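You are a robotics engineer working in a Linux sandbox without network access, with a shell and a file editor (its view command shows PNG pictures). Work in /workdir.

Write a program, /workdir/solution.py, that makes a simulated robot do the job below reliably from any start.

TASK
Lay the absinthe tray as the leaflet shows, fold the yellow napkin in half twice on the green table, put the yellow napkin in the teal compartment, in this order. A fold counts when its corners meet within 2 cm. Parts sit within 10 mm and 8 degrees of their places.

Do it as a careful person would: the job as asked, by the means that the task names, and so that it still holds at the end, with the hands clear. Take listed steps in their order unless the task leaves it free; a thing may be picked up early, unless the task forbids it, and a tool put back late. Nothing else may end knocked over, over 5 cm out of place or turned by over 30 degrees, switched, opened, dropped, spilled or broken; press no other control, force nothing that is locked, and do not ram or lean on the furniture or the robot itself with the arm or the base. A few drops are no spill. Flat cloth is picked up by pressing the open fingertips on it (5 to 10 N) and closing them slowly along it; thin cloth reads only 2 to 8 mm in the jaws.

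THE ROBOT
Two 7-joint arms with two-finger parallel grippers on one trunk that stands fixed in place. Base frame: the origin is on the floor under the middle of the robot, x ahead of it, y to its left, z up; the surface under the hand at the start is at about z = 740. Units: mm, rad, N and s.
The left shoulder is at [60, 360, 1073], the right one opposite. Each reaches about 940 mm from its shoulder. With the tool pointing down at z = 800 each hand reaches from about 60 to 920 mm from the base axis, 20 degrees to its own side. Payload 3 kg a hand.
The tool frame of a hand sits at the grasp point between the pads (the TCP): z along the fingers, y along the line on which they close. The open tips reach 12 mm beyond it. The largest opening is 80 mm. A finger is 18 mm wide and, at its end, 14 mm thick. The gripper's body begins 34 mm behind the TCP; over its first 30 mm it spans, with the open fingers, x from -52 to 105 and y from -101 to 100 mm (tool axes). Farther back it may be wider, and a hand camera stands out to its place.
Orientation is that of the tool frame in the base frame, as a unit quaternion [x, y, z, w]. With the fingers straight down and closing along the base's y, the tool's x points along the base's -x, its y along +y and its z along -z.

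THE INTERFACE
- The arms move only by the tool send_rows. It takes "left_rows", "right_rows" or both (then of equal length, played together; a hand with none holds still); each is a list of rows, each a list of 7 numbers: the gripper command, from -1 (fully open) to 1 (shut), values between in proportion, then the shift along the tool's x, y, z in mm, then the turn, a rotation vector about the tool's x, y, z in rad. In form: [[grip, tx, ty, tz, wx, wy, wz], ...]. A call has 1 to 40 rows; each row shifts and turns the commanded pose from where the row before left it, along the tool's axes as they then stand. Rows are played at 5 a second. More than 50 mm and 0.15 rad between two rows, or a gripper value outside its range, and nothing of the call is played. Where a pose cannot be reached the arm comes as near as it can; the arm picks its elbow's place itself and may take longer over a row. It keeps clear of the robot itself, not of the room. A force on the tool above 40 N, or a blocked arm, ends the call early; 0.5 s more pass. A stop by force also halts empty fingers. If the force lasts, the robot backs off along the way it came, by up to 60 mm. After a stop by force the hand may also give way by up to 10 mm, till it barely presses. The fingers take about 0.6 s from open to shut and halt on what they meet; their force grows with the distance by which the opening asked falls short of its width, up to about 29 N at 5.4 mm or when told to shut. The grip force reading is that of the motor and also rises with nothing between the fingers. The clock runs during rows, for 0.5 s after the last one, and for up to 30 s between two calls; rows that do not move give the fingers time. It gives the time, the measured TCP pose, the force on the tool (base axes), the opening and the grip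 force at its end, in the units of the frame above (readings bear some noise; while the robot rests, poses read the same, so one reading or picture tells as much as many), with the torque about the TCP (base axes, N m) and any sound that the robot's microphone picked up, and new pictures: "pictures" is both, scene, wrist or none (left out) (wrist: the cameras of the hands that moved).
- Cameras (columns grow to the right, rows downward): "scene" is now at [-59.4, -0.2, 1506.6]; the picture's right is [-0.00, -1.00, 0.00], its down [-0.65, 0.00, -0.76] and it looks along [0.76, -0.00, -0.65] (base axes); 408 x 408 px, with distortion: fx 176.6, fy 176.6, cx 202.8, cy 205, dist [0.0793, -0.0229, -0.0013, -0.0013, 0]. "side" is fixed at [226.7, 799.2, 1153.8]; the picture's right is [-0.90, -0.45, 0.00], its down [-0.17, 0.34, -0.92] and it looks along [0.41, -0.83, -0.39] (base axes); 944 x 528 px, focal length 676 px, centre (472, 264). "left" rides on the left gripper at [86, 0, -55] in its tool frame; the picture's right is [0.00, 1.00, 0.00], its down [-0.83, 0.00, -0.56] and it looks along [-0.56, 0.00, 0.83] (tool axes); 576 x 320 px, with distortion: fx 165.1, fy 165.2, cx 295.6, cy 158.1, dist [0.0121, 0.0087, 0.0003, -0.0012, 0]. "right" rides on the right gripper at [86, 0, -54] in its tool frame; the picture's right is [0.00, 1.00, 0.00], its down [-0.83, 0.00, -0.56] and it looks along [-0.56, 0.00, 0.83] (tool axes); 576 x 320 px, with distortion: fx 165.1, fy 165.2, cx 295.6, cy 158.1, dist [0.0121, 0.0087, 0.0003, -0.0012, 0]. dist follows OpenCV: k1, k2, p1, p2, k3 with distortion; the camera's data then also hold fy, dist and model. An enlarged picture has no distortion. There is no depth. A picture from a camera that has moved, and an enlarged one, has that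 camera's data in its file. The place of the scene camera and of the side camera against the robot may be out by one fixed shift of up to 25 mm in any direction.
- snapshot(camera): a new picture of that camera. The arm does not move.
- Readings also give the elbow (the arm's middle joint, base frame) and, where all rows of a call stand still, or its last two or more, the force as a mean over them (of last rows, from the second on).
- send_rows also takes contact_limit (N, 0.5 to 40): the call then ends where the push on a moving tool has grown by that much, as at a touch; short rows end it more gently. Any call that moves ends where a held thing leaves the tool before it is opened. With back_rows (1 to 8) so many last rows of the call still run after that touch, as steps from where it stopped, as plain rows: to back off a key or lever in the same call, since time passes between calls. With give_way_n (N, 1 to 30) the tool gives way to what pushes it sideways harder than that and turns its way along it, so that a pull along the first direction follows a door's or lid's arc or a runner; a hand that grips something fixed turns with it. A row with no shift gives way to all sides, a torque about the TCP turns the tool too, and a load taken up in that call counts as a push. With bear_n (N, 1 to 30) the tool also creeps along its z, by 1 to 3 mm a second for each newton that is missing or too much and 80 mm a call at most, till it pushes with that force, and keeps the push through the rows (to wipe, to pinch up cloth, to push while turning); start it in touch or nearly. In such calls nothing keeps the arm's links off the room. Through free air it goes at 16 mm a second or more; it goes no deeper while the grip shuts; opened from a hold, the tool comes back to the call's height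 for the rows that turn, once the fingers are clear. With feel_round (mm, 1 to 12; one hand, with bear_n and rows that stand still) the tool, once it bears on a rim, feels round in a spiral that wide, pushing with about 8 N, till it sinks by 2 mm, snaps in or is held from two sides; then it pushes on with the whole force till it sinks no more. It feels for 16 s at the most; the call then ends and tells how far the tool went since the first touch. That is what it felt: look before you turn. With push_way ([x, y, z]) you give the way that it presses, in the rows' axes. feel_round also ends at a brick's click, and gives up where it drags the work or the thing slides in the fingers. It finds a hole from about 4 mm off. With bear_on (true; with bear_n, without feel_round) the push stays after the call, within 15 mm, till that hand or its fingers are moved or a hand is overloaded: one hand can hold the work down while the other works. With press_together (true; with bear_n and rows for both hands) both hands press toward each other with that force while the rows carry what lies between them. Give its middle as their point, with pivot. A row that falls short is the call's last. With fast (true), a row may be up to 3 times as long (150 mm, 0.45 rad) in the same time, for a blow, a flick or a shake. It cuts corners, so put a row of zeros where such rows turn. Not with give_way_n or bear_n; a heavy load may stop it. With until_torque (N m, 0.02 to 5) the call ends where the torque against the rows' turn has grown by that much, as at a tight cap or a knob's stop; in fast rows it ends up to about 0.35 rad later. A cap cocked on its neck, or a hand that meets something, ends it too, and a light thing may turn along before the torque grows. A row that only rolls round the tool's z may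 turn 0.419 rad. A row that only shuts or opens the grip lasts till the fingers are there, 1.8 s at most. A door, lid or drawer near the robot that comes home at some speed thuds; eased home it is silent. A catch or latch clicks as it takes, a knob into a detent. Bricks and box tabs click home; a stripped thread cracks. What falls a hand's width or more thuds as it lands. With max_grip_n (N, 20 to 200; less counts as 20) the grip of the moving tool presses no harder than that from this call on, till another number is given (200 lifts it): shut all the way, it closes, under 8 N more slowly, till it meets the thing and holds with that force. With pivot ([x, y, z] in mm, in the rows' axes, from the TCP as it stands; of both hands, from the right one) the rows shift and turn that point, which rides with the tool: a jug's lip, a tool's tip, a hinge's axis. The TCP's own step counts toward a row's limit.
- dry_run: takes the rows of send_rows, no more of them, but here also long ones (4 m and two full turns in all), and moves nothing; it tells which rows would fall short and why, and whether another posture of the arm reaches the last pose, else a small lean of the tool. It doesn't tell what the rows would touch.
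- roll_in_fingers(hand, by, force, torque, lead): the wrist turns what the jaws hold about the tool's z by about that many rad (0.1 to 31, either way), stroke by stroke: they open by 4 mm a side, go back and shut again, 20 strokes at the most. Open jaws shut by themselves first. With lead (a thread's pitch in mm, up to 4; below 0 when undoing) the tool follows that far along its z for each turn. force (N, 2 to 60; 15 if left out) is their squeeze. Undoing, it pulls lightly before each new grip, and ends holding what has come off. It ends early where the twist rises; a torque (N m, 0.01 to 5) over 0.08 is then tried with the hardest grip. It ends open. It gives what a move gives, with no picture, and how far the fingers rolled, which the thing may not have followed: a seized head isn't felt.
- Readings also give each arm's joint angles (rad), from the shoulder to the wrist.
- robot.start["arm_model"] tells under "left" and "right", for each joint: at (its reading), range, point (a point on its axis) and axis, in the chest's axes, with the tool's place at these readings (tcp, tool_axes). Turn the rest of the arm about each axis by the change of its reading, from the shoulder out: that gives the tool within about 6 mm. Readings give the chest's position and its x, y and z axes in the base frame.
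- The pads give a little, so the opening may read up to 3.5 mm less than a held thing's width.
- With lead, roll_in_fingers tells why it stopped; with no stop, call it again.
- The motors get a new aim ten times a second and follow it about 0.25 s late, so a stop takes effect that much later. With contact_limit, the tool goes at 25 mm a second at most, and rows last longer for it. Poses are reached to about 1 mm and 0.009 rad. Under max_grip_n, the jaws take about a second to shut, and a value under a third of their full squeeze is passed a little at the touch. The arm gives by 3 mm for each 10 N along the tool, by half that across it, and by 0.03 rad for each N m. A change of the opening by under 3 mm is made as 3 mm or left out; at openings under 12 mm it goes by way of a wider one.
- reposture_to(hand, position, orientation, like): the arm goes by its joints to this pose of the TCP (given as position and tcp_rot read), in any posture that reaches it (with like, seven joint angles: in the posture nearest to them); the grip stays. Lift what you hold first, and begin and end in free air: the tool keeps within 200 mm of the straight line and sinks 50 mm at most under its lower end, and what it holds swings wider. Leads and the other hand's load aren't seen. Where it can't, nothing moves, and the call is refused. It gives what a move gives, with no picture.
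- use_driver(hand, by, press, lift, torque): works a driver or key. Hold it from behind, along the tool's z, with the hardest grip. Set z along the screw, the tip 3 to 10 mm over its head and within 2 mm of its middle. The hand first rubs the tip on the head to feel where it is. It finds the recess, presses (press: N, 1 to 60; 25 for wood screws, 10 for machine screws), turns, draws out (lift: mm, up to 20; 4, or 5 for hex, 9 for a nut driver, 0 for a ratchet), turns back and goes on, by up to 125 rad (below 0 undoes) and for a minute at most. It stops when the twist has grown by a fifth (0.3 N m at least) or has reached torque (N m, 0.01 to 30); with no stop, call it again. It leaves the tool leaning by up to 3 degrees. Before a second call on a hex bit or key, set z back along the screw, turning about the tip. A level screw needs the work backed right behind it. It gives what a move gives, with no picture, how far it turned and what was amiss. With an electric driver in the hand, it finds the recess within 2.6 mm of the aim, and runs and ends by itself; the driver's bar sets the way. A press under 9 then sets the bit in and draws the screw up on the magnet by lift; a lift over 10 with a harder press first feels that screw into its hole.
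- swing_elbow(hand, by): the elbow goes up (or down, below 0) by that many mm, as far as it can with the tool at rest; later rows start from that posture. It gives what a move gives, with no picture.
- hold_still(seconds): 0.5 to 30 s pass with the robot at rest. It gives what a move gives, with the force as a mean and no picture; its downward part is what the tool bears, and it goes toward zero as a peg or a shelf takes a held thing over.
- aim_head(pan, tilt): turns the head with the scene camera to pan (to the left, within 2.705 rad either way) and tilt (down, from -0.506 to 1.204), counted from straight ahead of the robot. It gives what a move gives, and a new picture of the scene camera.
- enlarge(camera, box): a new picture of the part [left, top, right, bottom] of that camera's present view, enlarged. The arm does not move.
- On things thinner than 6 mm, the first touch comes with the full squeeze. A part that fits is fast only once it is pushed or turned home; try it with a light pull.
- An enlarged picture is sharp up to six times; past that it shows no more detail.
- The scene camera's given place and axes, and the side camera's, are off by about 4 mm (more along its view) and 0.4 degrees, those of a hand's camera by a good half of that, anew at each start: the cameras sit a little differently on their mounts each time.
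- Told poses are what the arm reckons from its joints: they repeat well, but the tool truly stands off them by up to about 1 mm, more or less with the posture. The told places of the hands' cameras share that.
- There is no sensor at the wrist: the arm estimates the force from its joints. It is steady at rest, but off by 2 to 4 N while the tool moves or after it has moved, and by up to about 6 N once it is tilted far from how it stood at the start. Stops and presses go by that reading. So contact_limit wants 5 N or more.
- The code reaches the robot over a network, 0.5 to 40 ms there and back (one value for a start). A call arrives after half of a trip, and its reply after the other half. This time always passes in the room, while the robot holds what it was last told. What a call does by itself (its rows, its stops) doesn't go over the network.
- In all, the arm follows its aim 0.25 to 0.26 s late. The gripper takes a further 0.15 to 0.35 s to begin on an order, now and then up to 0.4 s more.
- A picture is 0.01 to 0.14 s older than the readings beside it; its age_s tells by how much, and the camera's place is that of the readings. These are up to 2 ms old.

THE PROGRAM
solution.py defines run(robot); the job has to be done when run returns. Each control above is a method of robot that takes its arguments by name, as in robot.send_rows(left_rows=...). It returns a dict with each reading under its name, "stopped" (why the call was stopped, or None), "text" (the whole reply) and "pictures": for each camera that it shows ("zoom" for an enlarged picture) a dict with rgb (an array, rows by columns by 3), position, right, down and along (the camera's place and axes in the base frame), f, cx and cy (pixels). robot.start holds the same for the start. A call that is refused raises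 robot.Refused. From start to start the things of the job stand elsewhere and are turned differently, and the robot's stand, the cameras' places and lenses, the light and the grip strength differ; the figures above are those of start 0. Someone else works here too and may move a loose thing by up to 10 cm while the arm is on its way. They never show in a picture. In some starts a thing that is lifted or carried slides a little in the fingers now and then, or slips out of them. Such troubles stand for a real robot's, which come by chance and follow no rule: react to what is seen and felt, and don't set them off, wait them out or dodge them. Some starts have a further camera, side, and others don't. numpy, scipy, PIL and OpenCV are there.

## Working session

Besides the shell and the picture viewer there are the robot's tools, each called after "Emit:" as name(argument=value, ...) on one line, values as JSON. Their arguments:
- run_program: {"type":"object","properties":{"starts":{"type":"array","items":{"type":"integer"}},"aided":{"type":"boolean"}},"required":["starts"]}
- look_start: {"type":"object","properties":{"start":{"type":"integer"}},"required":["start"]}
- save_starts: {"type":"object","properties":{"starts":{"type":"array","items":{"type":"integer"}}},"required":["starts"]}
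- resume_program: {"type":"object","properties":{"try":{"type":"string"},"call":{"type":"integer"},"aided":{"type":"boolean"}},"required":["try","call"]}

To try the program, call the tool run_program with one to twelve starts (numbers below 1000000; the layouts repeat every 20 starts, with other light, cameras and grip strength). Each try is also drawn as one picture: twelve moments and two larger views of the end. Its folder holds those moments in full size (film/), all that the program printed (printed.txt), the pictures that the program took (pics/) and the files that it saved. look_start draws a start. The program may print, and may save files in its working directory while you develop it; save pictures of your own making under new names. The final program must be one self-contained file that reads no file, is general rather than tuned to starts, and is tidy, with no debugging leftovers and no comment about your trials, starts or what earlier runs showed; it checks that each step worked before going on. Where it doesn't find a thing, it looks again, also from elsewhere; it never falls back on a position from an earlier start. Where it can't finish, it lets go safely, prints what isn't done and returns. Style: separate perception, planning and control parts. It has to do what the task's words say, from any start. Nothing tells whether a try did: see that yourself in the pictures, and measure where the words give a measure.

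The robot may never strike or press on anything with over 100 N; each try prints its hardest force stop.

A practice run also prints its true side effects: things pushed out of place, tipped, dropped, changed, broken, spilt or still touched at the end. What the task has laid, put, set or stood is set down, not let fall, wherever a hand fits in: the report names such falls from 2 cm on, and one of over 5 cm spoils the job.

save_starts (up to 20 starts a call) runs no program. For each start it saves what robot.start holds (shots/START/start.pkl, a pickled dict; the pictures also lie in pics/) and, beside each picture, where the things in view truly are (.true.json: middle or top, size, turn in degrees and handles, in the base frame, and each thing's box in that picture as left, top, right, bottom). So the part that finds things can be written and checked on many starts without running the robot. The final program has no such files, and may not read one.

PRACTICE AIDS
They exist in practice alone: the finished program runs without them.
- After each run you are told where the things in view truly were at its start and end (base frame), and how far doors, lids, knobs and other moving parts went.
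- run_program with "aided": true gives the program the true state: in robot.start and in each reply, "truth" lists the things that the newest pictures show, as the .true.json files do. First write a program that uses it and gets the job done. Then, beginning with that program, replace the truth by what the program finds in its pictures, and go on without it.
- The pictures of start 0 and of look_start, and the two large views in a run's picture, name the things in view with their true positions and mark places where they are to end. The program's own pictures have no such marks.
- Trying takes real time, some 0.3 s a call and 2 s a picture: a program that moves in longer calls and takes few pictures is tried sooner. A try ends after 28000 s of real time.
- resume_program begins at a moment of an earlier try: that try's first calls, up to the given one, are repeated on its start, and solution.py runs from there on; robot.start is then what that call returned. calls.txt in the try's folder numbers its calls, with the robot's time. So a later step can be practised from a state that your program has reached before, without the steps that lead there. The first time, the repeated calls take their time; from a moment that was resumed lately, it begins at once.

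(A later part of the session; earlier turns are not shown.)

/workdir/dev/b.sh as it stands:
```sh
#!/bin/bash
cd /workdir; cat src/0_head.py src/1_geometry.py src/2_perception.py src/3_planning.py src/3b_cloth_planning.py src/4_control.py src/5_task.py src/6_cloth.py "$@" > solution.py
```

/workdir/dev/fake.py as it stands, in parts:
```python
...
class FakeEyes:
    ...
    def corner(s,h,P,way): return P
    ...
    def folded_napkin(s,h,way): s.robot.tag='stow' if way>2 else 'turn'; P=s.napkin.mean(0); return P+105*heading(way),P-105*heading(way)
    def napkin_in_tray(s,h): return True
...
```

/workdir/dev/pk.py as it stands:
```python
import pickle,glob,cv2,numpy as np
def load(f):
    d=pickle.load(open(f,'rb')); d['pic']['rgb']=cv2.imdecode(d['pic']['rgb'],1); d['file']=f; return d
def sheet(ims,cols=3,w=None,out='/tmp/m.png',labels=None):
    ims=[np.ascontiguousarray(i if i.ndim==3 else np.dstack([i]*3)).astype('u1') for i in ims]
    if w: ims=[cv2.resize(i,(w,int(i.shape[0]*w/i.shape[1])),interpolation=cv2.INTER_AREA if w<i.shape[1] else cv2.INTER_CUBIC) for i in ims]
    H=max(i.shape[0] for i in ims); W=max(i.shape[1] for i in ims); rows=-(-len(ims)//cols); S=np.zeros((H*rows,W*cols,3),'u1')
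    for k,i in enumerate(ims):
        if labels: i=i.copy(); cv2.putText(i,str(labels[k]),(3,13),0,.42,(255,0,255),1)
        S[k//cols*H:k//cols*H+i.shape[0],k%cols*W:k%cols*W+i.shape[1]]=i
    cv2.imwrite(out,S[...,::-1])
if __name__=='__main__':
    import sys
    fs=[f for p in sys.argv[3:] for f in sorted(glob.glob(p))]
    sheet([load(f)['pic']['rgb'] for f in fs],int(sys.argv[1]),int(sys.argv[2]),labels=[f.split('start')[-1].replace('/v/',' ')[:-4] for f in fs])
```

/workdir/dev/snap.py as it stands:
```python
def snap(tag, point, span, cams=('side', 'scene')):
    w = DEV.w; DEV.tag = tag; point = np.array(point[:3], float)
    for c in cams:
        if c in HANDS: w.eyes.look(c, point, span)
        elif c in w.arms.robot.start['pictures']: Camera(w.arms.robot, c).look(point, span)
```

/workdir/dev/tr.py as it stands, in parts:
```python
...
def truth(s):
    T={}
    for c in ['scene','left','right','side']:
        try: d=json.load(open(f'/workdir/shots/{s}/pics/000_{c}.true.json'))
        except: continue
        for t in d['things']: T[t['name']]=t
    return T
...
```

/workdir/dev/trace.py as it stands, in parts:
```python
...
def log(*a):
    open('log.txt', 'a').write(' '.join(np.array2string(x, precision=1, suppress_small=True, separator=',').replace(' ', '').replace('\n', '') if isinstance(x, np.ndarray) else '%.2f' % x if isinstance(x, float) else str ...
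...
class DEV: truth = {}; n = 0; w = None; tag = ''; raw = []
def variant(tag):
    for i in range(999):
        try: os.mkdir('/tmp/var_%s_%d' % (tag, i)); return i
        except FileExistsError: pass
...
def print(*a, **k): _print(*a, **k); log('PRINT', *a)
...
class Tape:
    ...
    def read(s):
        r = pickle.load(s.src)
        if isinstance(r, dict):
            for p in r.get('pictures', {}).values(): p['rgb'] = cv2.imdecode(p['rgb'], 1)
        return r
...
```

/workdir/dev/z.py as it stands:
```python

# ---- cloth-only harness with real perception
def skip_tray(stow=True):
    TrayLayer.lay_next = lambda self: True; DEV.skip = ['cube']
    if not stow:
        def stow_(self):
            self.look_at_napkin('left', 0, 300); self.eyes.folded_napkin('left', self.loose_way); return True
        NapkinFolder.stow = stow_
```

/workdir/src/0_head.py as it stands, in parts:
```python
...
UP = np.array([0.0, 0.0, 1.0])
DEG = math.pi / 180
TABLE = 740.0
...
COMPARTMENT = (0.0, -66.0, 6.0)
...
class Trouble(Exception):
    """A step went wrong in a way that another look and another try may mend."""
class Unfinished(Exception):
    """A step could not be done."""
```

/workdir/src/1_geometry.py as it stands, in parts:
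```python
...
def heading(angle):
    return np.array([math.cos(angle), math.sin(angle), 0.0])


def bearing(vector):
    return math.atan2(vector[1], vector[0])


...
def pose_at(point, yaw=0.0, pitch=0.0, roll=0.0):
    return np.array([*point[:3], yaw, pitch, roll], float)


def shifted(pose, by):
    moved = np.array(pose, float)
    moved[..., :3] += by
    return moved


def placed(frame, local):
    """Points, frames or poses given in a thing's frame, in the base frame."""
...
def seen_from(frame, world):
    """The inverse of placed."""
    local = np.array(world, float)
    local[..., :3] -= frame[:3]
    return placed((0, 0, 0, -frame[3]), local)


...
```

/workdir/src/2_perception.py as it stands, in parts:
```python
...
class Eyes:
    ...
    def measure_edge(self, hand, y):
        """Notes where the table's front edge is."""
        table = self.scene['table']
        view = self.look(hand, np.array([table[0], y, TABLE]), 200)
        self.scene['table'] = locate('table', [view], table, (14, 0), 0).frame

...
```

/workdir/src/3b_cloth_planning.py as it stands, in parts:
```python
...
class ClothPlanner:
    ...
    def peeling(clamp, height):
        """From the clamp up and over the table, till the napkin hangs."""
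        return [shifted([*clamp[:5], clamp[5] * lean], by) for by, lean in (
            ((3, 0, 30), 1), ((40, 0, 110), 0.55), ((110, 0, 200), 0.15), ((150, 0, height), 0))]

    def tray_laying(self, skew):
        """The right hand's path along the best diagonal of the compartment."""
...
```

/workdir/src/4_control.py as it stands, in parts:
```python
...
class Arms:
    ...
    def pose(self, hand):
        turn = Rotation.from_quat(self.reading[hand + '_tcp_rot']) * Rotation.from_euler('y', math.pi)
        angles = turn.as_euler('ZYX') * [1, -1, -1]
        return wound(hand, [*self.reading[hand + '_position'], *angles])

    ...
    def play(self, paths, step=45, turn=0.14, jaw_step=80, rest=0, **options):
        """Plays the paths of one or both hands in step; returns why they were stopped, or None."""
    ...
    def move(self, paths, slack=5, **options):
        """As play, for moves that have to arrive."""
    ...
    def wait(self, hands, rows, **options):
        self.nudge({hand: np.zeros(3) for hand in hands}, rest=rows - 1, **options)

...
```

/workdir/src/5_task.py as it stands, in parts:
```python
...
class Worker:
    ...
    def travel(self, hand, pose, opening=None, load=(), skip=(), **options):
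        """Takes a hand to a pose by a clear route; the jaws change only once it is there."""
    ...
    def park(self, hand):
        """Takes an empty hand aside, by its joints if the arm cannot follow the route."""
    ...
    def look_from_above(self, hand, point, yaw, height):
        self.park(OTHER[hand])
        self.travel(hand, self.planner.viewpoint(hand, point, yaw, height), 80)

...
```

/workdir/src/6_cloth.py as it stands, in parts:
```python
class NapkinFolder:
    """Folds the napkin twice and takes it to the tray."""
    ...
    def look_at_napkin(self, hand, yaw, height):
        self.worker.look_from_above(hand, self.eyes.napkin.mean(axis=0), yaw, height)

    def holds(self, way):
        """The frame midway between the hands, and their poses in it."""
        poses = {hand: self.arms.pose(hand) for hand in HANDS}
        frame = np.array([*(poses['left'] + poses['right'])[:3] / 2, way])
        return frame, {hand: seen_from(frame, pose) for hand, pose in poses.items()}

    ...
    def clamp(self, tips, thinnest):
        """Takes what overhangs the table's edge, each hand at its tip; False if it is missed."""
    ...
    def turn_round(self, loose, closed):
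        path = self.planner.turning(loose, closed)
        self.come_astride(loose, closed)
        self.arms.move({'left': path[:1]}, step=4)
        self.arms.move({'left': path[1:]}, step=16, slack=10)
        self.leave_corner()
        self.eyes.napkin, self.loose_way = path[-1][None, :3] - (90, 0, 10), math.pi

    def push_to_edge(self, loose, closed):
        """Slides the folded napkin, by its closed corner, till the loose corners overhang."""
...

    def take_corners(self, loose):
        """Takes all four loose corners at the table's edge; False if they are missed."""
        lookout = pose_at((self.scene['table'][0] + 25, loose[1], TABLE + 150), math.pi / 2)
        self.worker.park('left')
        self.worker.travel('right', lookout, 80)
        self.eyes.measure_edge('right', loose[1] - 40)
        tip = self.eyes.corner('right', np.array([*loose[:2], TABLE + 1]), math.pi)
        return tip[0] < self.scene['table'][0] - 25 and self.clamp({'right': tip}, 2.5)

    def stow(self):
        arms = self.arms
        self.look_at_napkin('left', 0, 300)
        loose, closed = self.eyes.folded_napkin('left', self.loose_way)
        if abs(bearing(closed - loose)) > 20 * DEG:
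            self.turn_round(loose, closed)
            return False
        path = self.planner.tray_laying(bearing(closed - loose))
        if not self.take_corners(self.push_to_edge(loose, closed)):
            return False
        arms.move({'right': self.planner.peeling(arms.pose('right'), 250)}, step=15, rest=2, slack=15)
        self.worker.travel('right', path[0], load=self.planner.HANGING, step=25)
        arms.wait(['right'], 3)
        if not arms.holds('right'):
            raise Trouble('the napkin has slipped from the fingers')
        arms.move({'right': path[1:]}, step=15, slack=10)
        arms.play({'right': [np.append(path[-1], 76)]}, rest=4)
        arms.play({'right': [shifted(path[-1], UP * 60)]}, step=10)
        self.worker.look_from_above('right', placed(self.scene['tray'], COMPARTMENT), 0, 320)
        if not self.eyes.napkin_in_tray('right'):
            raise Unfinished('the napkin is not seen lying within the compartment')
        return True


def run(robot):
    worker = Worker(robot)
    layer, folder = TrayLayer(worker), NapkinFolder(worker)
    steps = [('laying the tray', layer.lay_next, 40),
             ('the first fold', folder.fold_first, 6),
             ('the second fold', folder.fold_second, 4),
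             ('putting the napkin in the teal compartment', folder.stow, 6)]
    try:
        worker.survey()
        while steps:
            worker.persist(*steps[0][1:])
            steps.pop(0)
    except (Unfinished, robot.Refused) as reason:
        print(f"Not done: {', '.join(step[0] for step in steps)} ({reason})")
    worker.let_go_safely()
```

View /tmp/m.png

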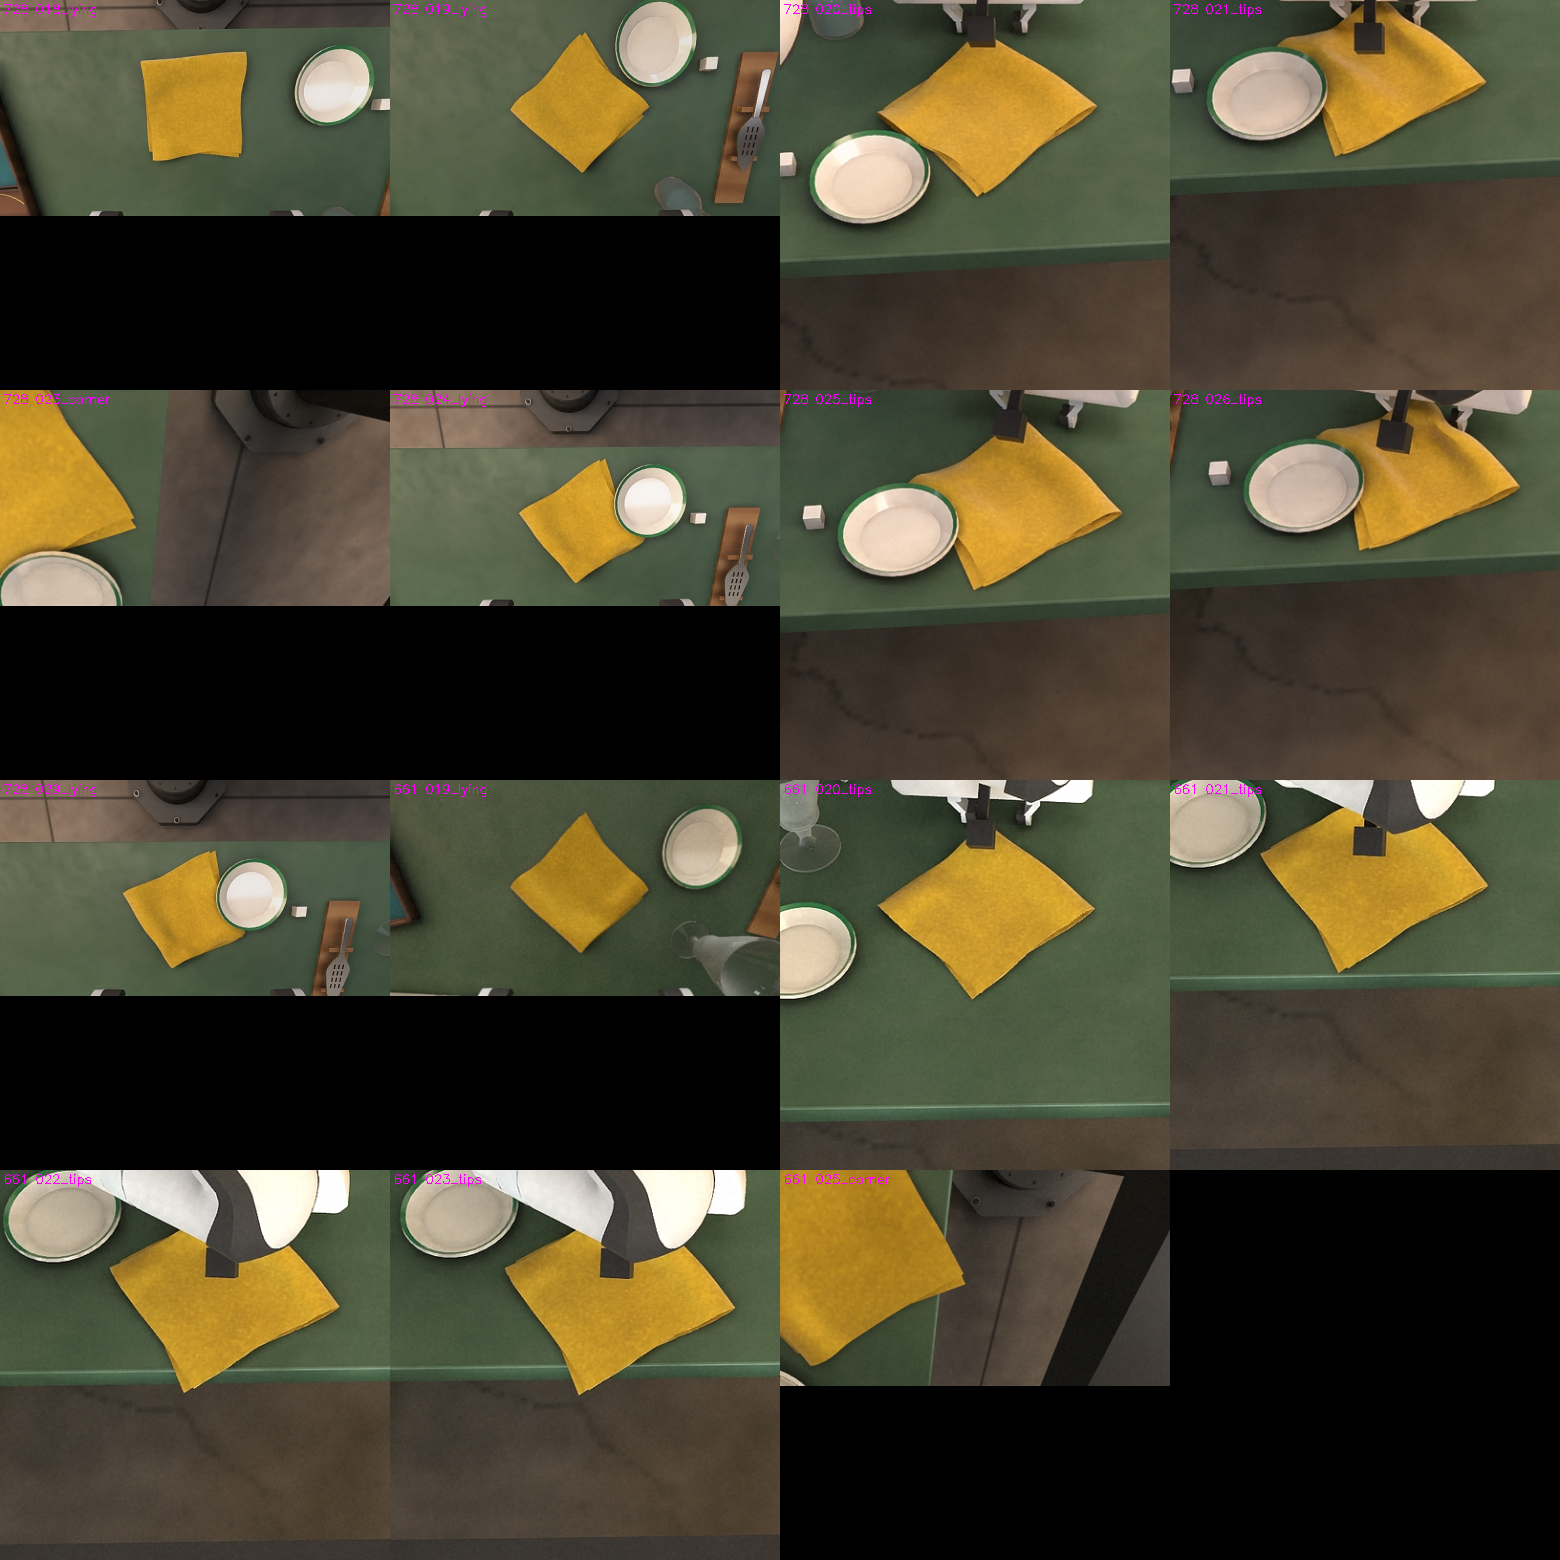

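View /workdir/runs/078_start659/film.png

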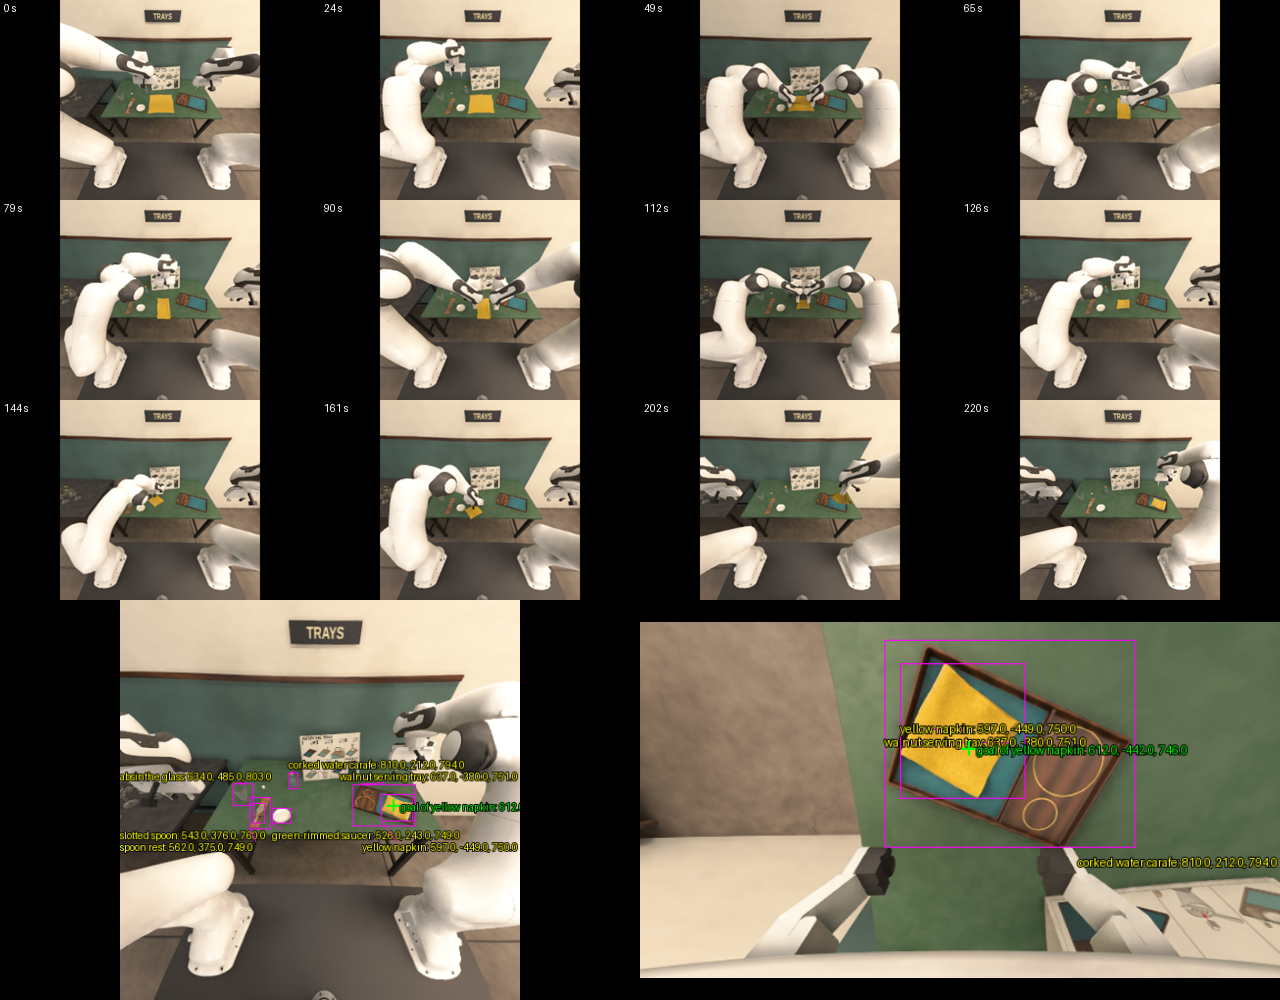

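```bash
cd /workdir && python3 - <<'EOF'
p='src/6_cloth.py'; s=open(p).read()
a=s.index("    def take_corners(self, loose):"); b=s.index("def run(robot):")
s=s[:a]+'''    def take_corners(self, loose):
        """Takes all four loose corners at the table's edge; returns the path to lay them, if so."""
        lookout = pose_at((self.scene['table'][0] + 25, loose[1], TABLE + 150), math.pi / 2)
        self.worker.park('left')
        self.worker.travel('right', lookout, 80)
        self.eyes.measure_edge('right', loose[1] - 40)
        loose, closed = self.eyes.folded_napkin('right', math.pi)
        path = self.planner.tray_laying(bearing(closed - loose))
        tip = self.eyes.corner('right', np.array([*loose[:2], TABLE + 1]), math.pi)
        taken = tip[0] < self.scene['table'][0] - 25 and self.clamp({'right': tip}, 2.5)
        return path if taken else None

    def lay_in_tray(self, path):
        arms = self.arms
        arms.move({'right': path[1:]}, step=15, slack=10)
        arms.play({'right': [np.append(path[-1], 76)]}, rest=4)
        arms.play({'right': [shifted(path[-1], UP * 60)]}, step=10)

    def stow(self):
        arms = self.arms
        self.look_at_napkin('left', 0, 300)
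        loose, closed = self.eyes.folded_napkin('left', self.loose_way)
        if abs(bearing(closed - loose)) > 20 * DEG:
            self.turn_round(loose, closed)
            return False
        path = self.take_corners(self.push_to_edge(loose, closed))
        if not path:
            return False
        arms.move({'right': self.planner.peeling(arms.pose('right'), 250)}, step=15, rest=2, slack=15)
        self.worker.travel('right', path[0], load=self.planner.HANGING, step=25)
        arms.wait(['right'], 3)
        if not arms.holds('right'):
            raise Trouble('the napkin has slipped from the fingers')
        self.lay_in_tray(path)
        self.worker.look_from_above('right', placed(self.scene['tray'], COMPARTMENT), 0, 320)
        if not self.eyes.napkin_in_tray('right'):
            raise Unfinished('the napkin is not seen lying within the compartment')
        return True


'''+s[b:]
open(p,'w').write(s)
EOF
cat > dev/z6.py <<'EOF'
def tell(tag, path):
    p = path[-1]; snap(tag, [*p[:2], 765], 150, ('side', 'right') if tag != 'a' else ('side', 'scene'))
    way = bearing(path[-1] - path[0]); C = DEV.truth['napkin']
    log('NAP', tag, 'S %.1f' % max(np.linalg.norm(a - b) for a in C for b in C), seen_from([*p[:2], 746, way], C)[[0, 3, 2, 1]].round().astype(int))
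def lay(self, path):
    arms, v = self.arms, DEV.v; way = heading(bearing(path[-1] - path[0])); path = [p.copy() for p in path]
    if v == 1:
        for p, k in zip(path[2:], (0.3, 0.7, 1)): p[5] += k * 22 * DEG
        path[-1] = shifted(path[-1], way * 5)
    arms.move({'right': path[1:]}, step=15, slack=10); tell('a', path)
    arms.play({'right': [np.append(path[-1], 76)]}, rest=4, jaw_step=8 if v == 2 else 80); tell('b', path)
    arms.play({'right': [shifted(path[-1], UP * 60)]}, step=10); tell('c', path)
    arms.wait(['right'], 25); tell('d', path)
    p = path[-1] * [1, 1, 1, 1, 1, v != 1]
    arms.play({'right': [np.append(shifted(p, UP * 60), 0), shifted(p, UP * 20), shifted(p, way * 8), shifted(p, way * 40 - UP * 3), shifted(p, way * 40 + UP * 60), np.append(shifted(p, UP * 70), 80)]}, step=8); tell('e', path)
def setup():
    skip_tray(); DEV.v = variant('z6') % 3; log('VARIANT', DEV.v); NapkinFolder.lay_in_tray = lay
EOF
bash dev/b.sh dev/trace.py dev/snap.py dev/z.py dev/z6.py; python3 - <<'EOF'
import glob,os
for k in (1,4,5,19): print(k, os.listdir(f'/workdir/shots/{k}/pics'))
EOF
```

```text
1 ['000_scene.png', '000_left.json', '000_left.png', '000_side.true.json', '000_scene.json', '000_scene.true.json', '000_right.true.json', '000_right.png', '000_left.true.json', '000_side.json', '000_right.json', '000_side.png']
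4 ['000_scene.png', '000_left.json', '000_left.png', '000_side.true.json', '000_scene.json', '000_scene.true.json', '000_right.true.json', '000_right.png', '000_left.true.json', '000_side.json', '000_right.json', '000_side.png']
5 ['000_scene.png', '000_left.json', '000_left.png', '000_side.true.json', '000_scene.json', '000_scene.true.json', '000_right.true.json', '000_right.png', '000_left.true.json', '000_side.json', '000_right.json', '000_side.png']
19 ['000_scene.png', '000_left.json', '000_left.png', '000_side.true.json', '000_scene.json', '000_scene.true.json', '000_right.true.json', '000_right.png', '000_left.true.json', '000_side.json', '000_right.json', '000_side.png']
```

Emit:
run_program(starts=[664,665,679,681,684,699], aided=true)

```text
start 664: the program ran to its end; ended at 237 s after 121 calls; force stops 0; side effects: none; picture: runs/079_start664/film.png
truly, at the start (base frame, mm): walnut serving tray middle [656.0, -367.0, 751.0], turned -104.0 degrees; corked water carafe middle [804.0, 340.0, 794.0], turned -155.0 degrees; green-rimmed saucer middle [481.0, 226.0, 749.0], turned 16.0 degrees; absinthe glass middle [694.0, 286.0, 803.0], turned -21.0 degrees; slotted spoon middle [551.0, 387.0, 760.0], turned 178.0 degrees; sugar cube middle [593.0, 308.0, 748.0], turned 170.0 degrees; yellow napkin middle [616.0, 4.0, 740.0], its own corners [[453.0, 154.0, 741.0], [466.0, -148.0, 741.0], [770.0, -141.0, 741.0], [756.0, 162.0, 741.0]], 100% lying open; green table top [770.0, 0.0, 740.0], turned -90.0 degrees; teal compartment top [591.0, -351.0, 746.0], turned -104.0 degrees; spoon rest middle [570.0, 386.0, 749.0], turned -92.0 degrees
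truly, at the end (base frame, mm): walnut serving tray middle [656.0, -367.0, 751.0], turned -104.0 degrees; corked water carafe middle [804.0, 340.0, 794.0], turned -155.0 degrees; green-rimmed saucer middle [481.0, 226.0, 749.0], turned 16.0 degrees; absinthe glass middle [694.0, 286.0, 803.0], turned -21.0 degrees; slotted spoon middle [551.0, 387.0, 760.0], turned 178.0 degrees; sugar cube middle [593.0, 308.0, 748.0], turned 170.0 degrees; yellow napkin middle [583.0, -361.0, 749.0], its own corners [[542.0, -270.0, 748.0], [539.0, -279.0, 748.0], [538.0, -282.0, 750.0], [544.0, -279.0, 747.0]], 27% lying open; green table top [770.0, 0.0, 740.0], turned -90.0 degrees; teal compartment top [591.0, -351.0, 746.0], turned -104.0 degrees; spoon rest middle [570.0, 386.0, 749.0], turned -92.0 degrees

start 665: the program ran to its end; ended at 265 s after 133 calls; force stops 0; side effects: none; picture: runs/079_start665/film.png
truly, at the start (base frame, mm): walnut serving tray middle [605.0, -377.0, 751.0], turned -17.0 degrees; corked water carafe middle [696.0, 284.0, 794.0], turned -79.0 degrees; green-rimmed saucer middle [504.0, 263.0, 749.0], turned -80.0 degrees; absinthe glass middle [518.0, 469.0, 803.0], turned -133.0 degrees; slotted spoon middle [601.0, 375.0, 760.0], turned 180.0 degrees; sugar cube middle [718.0, 182.0, 748.0], turned 168.0 degrees; yellow napkin middle [650.0, 3.0, 740.0], its own corners [[483.0, 149.0, 741.0], [504.0, -153.0, 741.0], [808.0, -137.0, 741.0], [786.0, 165.0, 741.0]], 100% lying open; green table top [770.0, 0.0, 740.0], turned -90.0 degrees; teal compartment top [586.0, -440.0, 746.0], turned -17.0 degrees; spoon rest middle [620.0, 375.0, 749.0], turned -90.0 degrees
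truly, at the end (base frame, mm): walnut serving tray middle [605.0, -377.0, 751.0], turned -17.0 degrees; corked water carafe middle [696.0, 284.0, 794.0], turned -79.0 degrees; green-rimmed saucer middle [504.0, 263.0, 749.0], turned -80.0 degrees; absinthe glass middle [518.0, 469.0, 803.0], turned -133.0 degrees; slotted spoon middle [601.0, 375.0, 760.0], turned 180.0 degrees; sugar cube middle [718.0, 182.0, 748.0], turned 168.0 degrees; yellow napkin middle [584.0, -438.0, 752.0], its own corners [[543.0, -344.0, 755.0], [542.0, -356.0, 753.0], [540.0, -365.0, 760.0], [549.0, -351.0, 748.0]], 26% lying open; green table top [770.0, 0.0, 740.0], turned -90.0 degrees; teal compartment top [586.0, -440.0, 746.0], turned -17.0 degrees; spoon rest middle [620.0, 375.0, 749.0], turned -90.0 degrees

start 679: the program ran to its end; ended at 236 s after 119 calls; force stops 0; side effects: none; picture: runs/079_start679/film.png
truly, at the start (base frame, mm): walnut serving tray middle [637.0, -381.0, 751.0], turned -22.0 degrees; corked water carafe middle [810.0, 212.0, 794.0], turned 175.0 degrees; green-rimmed saucer middle [526.0, 243.0, 749.0], turned -25.0 degrees; absinthe glass middle [634.0, 485.0, 803.0], turned 75.0 degrees; slotted spoon middle [543.0, 376.0, 760.0], turned 177.0 degrees; sugar cube middle [776.0, 412.0, 748.0], turned 60.0 degrees; yellow napkin middle [616.0, 4.0, 740.0], its own corners [[453.0, 154.0, 741.0], [466.0, -148.0, 741.0], [770.0, -141.0, 741.0], [756.0, 162.0, 741.0]], 100% lying open; green table top [770.0, 0.0, 740.0], turned -90.0 degrees; teal compartment top [612.0, -442.0, 746.0], turned -22.0 degrees; spoon rest middle [562.0, 375.0, 749.0], turned -93.0 degrees
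truly, at the end (base frame, mm): walnut serving tray middle [623.0, -361.0, 751.0], turned -24.0 degrees; corked water carafe middle [810.0, 212.0, 794.0], turned 175.0 degrees; green-rimmed saucer middle [526.0, 243.0, 749.0], turned -25.0 degrees; absinthe glass middle [634.0, 485.0, 803.0], turned 75.0 degrees; slotted spoon middle [543.0, 376.0, 760.0], turned 177.0 degrees; sugar cube middle [776.0, 412.0, 748.0], turned 60.0 degrees; yellow napkin middle [594.0, -430.0, 749.0], its own corners [[560.0, -335.0, 748.0], [557.0, -342.0, 749.0], [556.0, -347.0, 750.0], [565.0, -345.0, 747.0]], 28% lying open; green table top [770.0, 0.0, 740.0], turned -90.0 degrees; teal compartment top [596.0, -421.0, 746.0], turned -24.0 degrees; spoon rest middle [562.0, 375.0, 749.0], turned -93.0 degrees

start 681: the program ran to its end; ended at 229 s after 118 calls; force stops 0; side effects: none; picture: runs/079_start681/film.png
truly, at the start (base frame, mm): walnut serving tray middle [505.0, -369.0, 751.0], turned -168.0 degrees; corked water carafe middle [699.0, 450.0, 794.0], turned -124.0 degrees; green-rimmed saucer middle [469.0, 252.0, 749.0], turned -116.0 degrees; absinthe glass middle [608.0, 263.0, 803.0], turned -152.0 degrees; slotted spoon middle [464.0, 412.0, 760.0], turned 166.0 degrees; sugar cube middle [714.0, 240.0, 748.0], turned 143.0 degrees; yellow napkin middle [516.0, 4.0, 740.0], its own corners [[353.0, 154.0, 741.0], [366.0, -148.0, 741.0], [670.0, -141.0, 741.0], [656.0, 162.0, 741.0]], 100% lying open; green table top [670.0, 0.0, 740.0], turned -90.0 degrees; teal compartment top [491.0, -305.0, 746.0], turned -168.0 degrees; spoon rest middle [482.0, 408.0, 749.0], turned -104.0 degrees; leaflet middle [811.0, -128.0,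 873.0], turned -93.0 degrees
truly, at the end (base frame, mm): walnut serving tray middle [505.0, -369.0, 751.0], turned -168.0 degrees; corked water carafe middle [699.0, 450.0, 794.0], turned -124.0 degrees; green-rimmed saucer middle [469.0, 252.0, 749.0], turned -116.0 degrees; absinthe glass middle [608.0, 263.0, 803.0], turned -152.0 degrees; slotted spoon middle [464.0, 412.0, 760.0], turned 166.0 degrees; sugar cube middle [714.0, 240.0, 748.0], turned 143.0 degrees; yellow napkin middle [498.0, -315.0, 749.0], its own corners [[417.0, -255.0, 747.0], [419.0, -261.0, 748.0], [421.0, -267.0, 749.0], [428.0, -257.0, 747.0]], 27% lying open; green table top [670.0, 0.0, 740.0], turned -90.0 degrees; teal compartment top [491.0, -305.0, 746.0], turned -168.0 degrees; leaflet middle [811.0, -128.0, 873.0], turned -93.0 degrees; spoon rest middle [482.0, 408.0, 749.0], turned -104.0 degrees

start 684: the program ran to its end; ended at 320 s after 161 calls; force stops 0; side effects: none; picture: runs/079_start684/film.png
truly, at the start (base frame, mm): walnut serving tray middle [656.0, -367.0, 751.0], turned -104.0 degrees; corked water carafe middle [804.0, 340.0, 794.0], turned -155.0 degrees; green-rimmed saucer middle [481.0, 226.0, 749.0], turned 16.0 degrees; absinthe glass middle [694.0, 286.0, 803.0], turned -21.0 degrees; slotted spoon middle [551.0, 387.0, 760.0], turned 178.0 degrees; sugar cube middle [593.0, 309.0, 748.0], turned 170.0 degrees; yellow napkin middle [616.0, 4.0, 740.0], its own corners [[453.0, 154.0, 741.0], [466.0, -148.0, 741.0], [770.0, -140.0, 741.0], [756.0, 162.0, 741.0]], 100% lying open; green table top [770.0, 0.0, 740.0], turned -90.0 degrees; teal compartment top [592.0, -351.0, 746.0], turned -104.0 degrees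; spoon rest middle [570.0, 386.0, 749.0], turned -92.0 degrees; leaflet middle [883.0, 65.0, 873.0], turned -88.0 degrees
truly, at the end (base frame, mm): walnut serving tray middle [656.0, -367.0, 751.0], turned -104.0 degrees; corked water carafe middle [804.0, 340.0, 794.0], turned -155.0 degrees; green-rimmed saucer middle [481.0, 226.0, 749.0], turned 16.0 degrees; absinthe glass middle [694.0, 286.0, 803.0], turned -21.0 degrees; slotted spoon middle [551.0, 387.0, 760.0], turned 178.0 degrees; sugar cube middle [593.0, 309.0, 748.0], turned 170.0 degrees; yellow napkin middle [604.0, -391.0, 758.0], its own corners [[724.0, -369.0, 756.0], [683.0, -394.0, 762.0], [551.0, -275.0, 749.0], [548.0, -272.0, 747.0]], 34% lying open; green table top [770.0, 0.0, 740.0], turned -90.0 degrees; teal compartment top [592.0, -351.0, 746.0], turned -104.0 degrees; spoon rest middle [570.0, 386.0, 749.0], turned -92.0 degrees
Not done: putting the napkin in the teal compartment (the napkin is not seen lying within the compartment)

start 699: the program ran to its end; ended at 267 s after 137 calls; force stops 0; side effects: none; picture: runs/079_start699/film.png
truly, at the start (base frame, mm): walnut serving tray middle [637.0, -381.0, 751.0], turned -22.0 degrees; corked water carafe middle [810.0, 212.0, 794.0], turned 175.0 degrees; green-rimmed saucer middle [526.0, 243.0, 749.0], turned -25.0 degrees; absinthe glass middle [634.0, 485.0, 803.0], turned 75.0 degrees; slotted spoon middle [543.0, 376.0, 760.0], turned 177.0 degrees; sugar cube middle [776.0, 412.0, 748.0], turned 60.0 degrees; yellow napkin middle [616.0, 4.0, 740.0], its own corners [[453.0, 154.0, 741.0], [466.0, -148.0, 741.0], [770.0, -141.0, 741.0], [756.0, 162.0, 741.0]], 100% lying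 open; green table top [770.0, 0.0, 740.0], turned -90.0 degrees; teal compartment top [612.0, -442.0, 746.0], turned -22.0 degrees; spoon rest middle [562.0, 375.0, 749.0], turned -93.0 degrees
truly, at the end (base frame, mm): walnut serving tray middle [635.0, -356.0, 751.0], turned -23.0 degrees; corked water carafe middle [810.0, 212.0, 794.0], turned 175.0 degrees; green-rimmed saucer middle [526.0, 243.0, 749.0], turned -25.0 degrees; absinthe glass middle [634.0, 485.0, 803.0], turned 75.0 degrees; slotted spoon middle [543.0, 376.0, 760.0], turned 177.0 degrees; sugar cube middle [776.0, 412.0, 748.0], turned 60.0 degrees; yellow napkin middle [617.0, -416.0, 750.0], its own corners [[576.0, -325.0, 747.0], [570.0, -332.0, 748.0], [570.0, -336.0, 749.0], [584.0, -332.0, 747.0]], 27% lying open; green table top [770.0, 0.0, 740.0], turned -90.0 degrees; teal compartment top [609.0, -417.0, 746.0], turned -23.0 degrees; spoon rest middle [562.0, 375.0, 749.0], turned -93.0 degrees
```

```bash
cd /workdir; for r in runs/079*; do echo $r; grep -vE "  rec|sides|edge err|hanging|STOP.*None.*\[\]|REFUSED|tips|LANE" $r/log.txt | sed 's/ #[0-9]*$//; s/NAP //; s/ F \[.*//' | cut -c1-200 | tr '\n' '|'; echo; done; python3 dev/pk.py 5 380 'runs/079_start664/v/*_[a-e].pkl' 'runs/079_start679/v/*_[a-e].pkl'
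```

```text
runs/079_start664
VARIANT 0|pinch 2.00 2.00|strip 0.49 y -44 [[0,2],[-10,-4],[-305,-12],[-302,-7]] hang 29|clamp True 2.00 2.40 lean 27|B [-4.7,2.9] -1.1 [[0,1],[-7,-5]]|folded S 10.0 [[-2,5],[5,-2],[-1,-4],[-3,0]] way -143 B [[32,-4],[24,-10],[23,-4],[27,-2]]|folded S 10.1 [[-2,5],[5,-2],[0,-4],[-3,0]] way -4 B |folded S 10.2 [[-2,5],[6,-2],[-1,-3],[-3,0]] way -11 B |over S 10.2 [[-2,5],[6,-2],[-1,-3],[-3,0]] hang 29 y 100|clamp True 3.10 lean 27|diagonal -10.7 off -4.0|a S 11.2 [[-1,0,38],[-1,2,27],[-3,5,37],[-2,4,38]]|b S 17.2 [[38,1,17],[33,4,4],[29,9,20],[34,8,15]]|c S 23.3 [[43,0,2],[34,3,1],[29,9,19],[36,8,2]]|d S 23.3 [[43,0,2],[34,3,1],[29,9,19],[36,8,2]]|e S 12.8 [[43,0,2],[34,3,1],[34,10,4],[36,8,2]]|end S 12.8 [[-1,8],[4,0],[-1,-5],[-1,-2]] True centre [11.8,-6.3,3.] t 236.60|lies centre [-3.9,12.8,3.] corners [89.4,6.,2.2] way 121|
runs/079_start665
VARIANT 2|pinch 2.00 2.30|strip 0.49 y -24 [[0,-1],[-10,-8],[-305,-11],[-303,-6]] hang 34|clamp True 2.00 3.10 lean 27|B [-9.9,6.2] -0.7 [[1,-1],[-4,-13]]|folded S 14.6 [[-4,7],[7,1],[0,-7],[-3,-1]] way -139 B [[32,-4],[26,-15],[18,-7],[24,-5]]|folded S 14.7 [[-4,7],[8,1],[-1,-7],[-3,-1]] way -4 B |folded S 14.9 [[-5,7],[8,1],[0,-7],[-3,-1]] way 12 B |over S 14.9 [[-5,7],[8,1],[0,-7],[-3,-1]] hang 18 y 39|folded S 14.9 [[-5,7],[8,1],[0,-7],[-3,-1]] way 12 B |folded S 15.4 [[-4,7],[8,1],[-1,-7],[-3,-1]] way 15 B |over S 15.4 [[-4,7],[8,1],[-1,-7],[-3,-1]] hang 37 y 23|clamp True 6.20 lean 27|diagonal 16.7 off -1.6|a S 17.6 [[-1,0,46],[-2,-7,30],[0,8,35],[1,8,38]]|b S 19.1 [[39,-5,33],[35,-10,20],[28,7,25],[34,0,24]]|c S 25.5 [[52,-7,9],[43,-10,2],[32,6,17],[41,-1,7]]|d S 25.5 [[52,-7,9],[43,-10,2],[32,6,17],[41,-1,7]]|e S 21.8 [[52,-7,9],[43,-10,2],[34,5,14],[41,-1,7]]|end S 21.8 [[-4,9],[4,5],[0,-12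],[-1,-2]] True centre [-2.2,1.5,6.] t 264.50|lies centre [2.7,0.5,6.] corners [95.8,-3.2,8.] way 118|
runs/079_start679
VARIANT 1|pinch 2.20 2.10|strip 0.49 y -23 [[1,0],[-7,-7],[-305,-13],[-301,-10]] hang 29|clamp True 2.20 2.60 lean 27|B [-3.4,4.6] -0.7 [[1,0],[-4,-9]]|folded S 10.9 [[-2,5],[7,-1],[-2,-4],[-3,0]] way -138 B [[13,-3],[6,-12],[4,-3],[8,-2]]|folded S 11.2 [[-2,5],[7,-1],[-2,-4],[-3,0]] way -4 B |folded S 11.8 [[-2,5],[8,-1],[-3,-4],[-3,0]] way -11 B |over S 11.8 [[-2,5],[8,-1],[-3,-4],[-3,0]] hang 30 y 124|clamp True 5.10 lean 27|diagonal -11.1 off -2.8|a S 15.8 [[4,-1,35],[1,-2,25],[3,7,38],[3,4,36]]|b S 13.5 [[38,2,32],[33,1,20],[35,8,31],[37,7,32]]|c S 12.8 [[61,6,2],[50,5,1],[52,14,4],[56,11,3]]|d S 12.8 [[61,6,2],[50,5,1],[52,14,4],[56,11,3]]|e S 12.8 [[61,6,2],[50,5,1],[52,14,4],[56,11,3]]|end S 12.8 [[-2,7],[6,0],[-1,-6],[-2,-1]] True centre [1.6,-8.8,3.] t 235.70|lies centre [-7.4,5.1,3.] corners [86.9,5.9,2.5] way 111|
runs/079_start681
VARIANT 0|pinch 2.10 2.10|strip 0.49 y -24 [[1,1],[-7,-8],[-305,-8],[-302,-4]] hang 28|clamp True 2.10 2.40 lean 27|B [-6.9,7.1] 0.6 [[0,0],[-2,-13]]|folded S 13.6 [[-4,5],[9,1],[-2,-5],[-2,0]] way -136 B [[11,-2],[7,-15],[1,-4],[6,-4]]|folded S 13.2 [[-4,5],[9,1],[-3,-5],[-2,0]] way -5 B |folded S 14.2 [[-4,5],[9,1],[-3,-5],[-2,0]] way -11 B |over S 14.2 [[-4,5],[9,1],[-3,-5],[-2,0]] hang 32 y 122|clamp True 4.90 lean 27|diagonal -11.8 off -1.3|a S 16.5 [[0,1,38],[2,-4,25],[-2,6,38],[-2,4,37]]|b S 22.8 [[38,4,1],[28,-1,1],[24,10,18],[33,8,2]]|c S 22.8 [[38,4,1],[28,-1,1],[24,10,18],[33,8,2]]|d S 22.8 [[38,4,1],[28,-1,1],[24,10,18],[33,8,2]]|e S 12.8 [[38,4,1],[28,-1,1],[28,11,3],[33,8,2]]|end S 12.8 [[-3,6],[7,2],[-1,-7],[-2,-1]] True centre [-4.4,11.7,3.] t 228.70|lies centre [-11.4,5.2,3.] corners [82.9,0.9,1.8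] way 147|
runs/079_start684
VARIANT 2|pinch 2.30 2.30|strip 0.52 y -42 [[31,-32],[2,2],[-294,-31],[-271,-24]] hang 42|clamp True 3.60 2.30 lean 27|B [-27.7,23.7] 6.7 [[26,-35],[2,0]]|folded S 60.4 [[24,29],[-12,3],[-2,-12],[-10,-20]] way -124 B [[41,-41],[18,-3],[2,-11],[-5,-3]]|folded S 60.5 [[24,30],[-12,4],[-2,-13],[-10,-21]] way -11 B |folded S 59.1 [[24,29],[-11,3],[-2,-13],[-10,-20]] way -20 B |over S 59.1 [[24,29],[-11,3],[-2,-13],[-10,-20]] hang -2 y 141|folded S 59.1 [[24,29],[-11,3],[-2,-13],[-10,-20]] way -21 B |folded S 60.3 [[24,30],[-11,4],[-2,-13],[-10,-21]] way -10 B |folded S 61.4 [[27,28],[-12,4],[-4,-12],[-11,-20]] way -15 B |over S 61.4 [[27,28],[-12,4],[-4,-12],[-11,-20]] hang 22 y 149|folded S 61.4 [[27,28],[-12,4],[-4,-12],[-11,-20]] way -16 B |folded S 61.7 [[27,28],[-12,4],[-4,-12],[-11,-20]] way -18 B |over S 61.7 [[27,28],[-12,4],[-4,-12],[-11,-20]] hang 26 y 152|clamp True 4.70 lean 27|diagonal -26.2 off 4.8|a S 169.9 [[-136,-101,11],[0,-5,34],[-2,1,33],[-137,-53,16]]|b S 201.2 [[-137,-102,10],[38,-3,1],[34,-4,3],[-137,-54,16]]|c S 201.2 [[-137,-102,10],[38,-3,1],[34,-4,3],[-137,-54,16]]|d S 201.2 [[-137,-102,10],[38,-3,1],[34,-4,3],[-137,-54,16]]|e S 201.2 [[-137,-102,10],[38,-3,1],[34,-4,3],[-137,-54,16]]|end S 201.2 [[79,70],[-84,-47],[-80,-46],[84,22]] False centre [35.9,21.4,12.] t 320.00|lies centre [-10.3,-40.5,12.] corners [41.7,2.4,7.5] way 31|PRINT Not done: putting the napkin in the teal compartment (the napkin is not seen lying within the compartment)|
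runs/079_start699
VARIANT 1|pinch 2.20 2.20|strip 0.50 y -24 [[0,1],[-10,-5],[-308,-8],[-303,-4]] hang 28|clamp True 2.50 3.80 lean 27|B [-2.5,5.1] -1.0 [[1,1],[-3,-11]]|folded S 13.4 [[-3,5],[9,0],[-3,-4],[-4,-2]] way -139 B [[15,-2],[9,-14],[6,-2],[8,-1]]|folded S 12.8 [[-3,5],[9,0],[-3,-4],[-4,-2]] way -4 B |folded S 13.3 [[-3,5],[9,1],[-3,-4],[-4,-1]] way 11 B |over S 13.3 [[-3,5],[9,1],[-3,-4],[-4,-1]] hang 18 y 47|folded S 13.3 [[-3,5],[9,1],[-3,-4],[-4,-1]] way 11 B |folded S 12.8 [[-3,5],[9,0],[-3,-4],[-4,-2]] way 15 B |over S 12.8 [[-3,5],[9,0],[-3,-4],[-4,-2]] hang 38 y 30|clamp True 7.00 lean 27|diagonal 16.4 off -1.2|a S 19.7 [[7,-4,42],[0,-10,30],[8,5,40],[7,3,39]]|b S 18.4 [[39,-11,36],[31,-19,25],[38,-3,32],[39,-3,32]]|c S 14.7 [[62,-14,1],[52,-18,1],[54,-4,3],[57,-6,2]]|d S 14.7 [[62,-14,1],[52,-18,1],[54,-4,3],[57,-6,2]]|e S 14.7 [[62,-14,1],[52,-18,1],[54,-4,3],[57,-6,2]]|end S 14.7 [[-1,6],[9,2],[-3,-6],[-4,-2]] True centre [6.9,3.7,4.] t 267.50|lies centre [-2.2,-7.5,4.] corners [92.1,-0.3,1.8] way 112|
```

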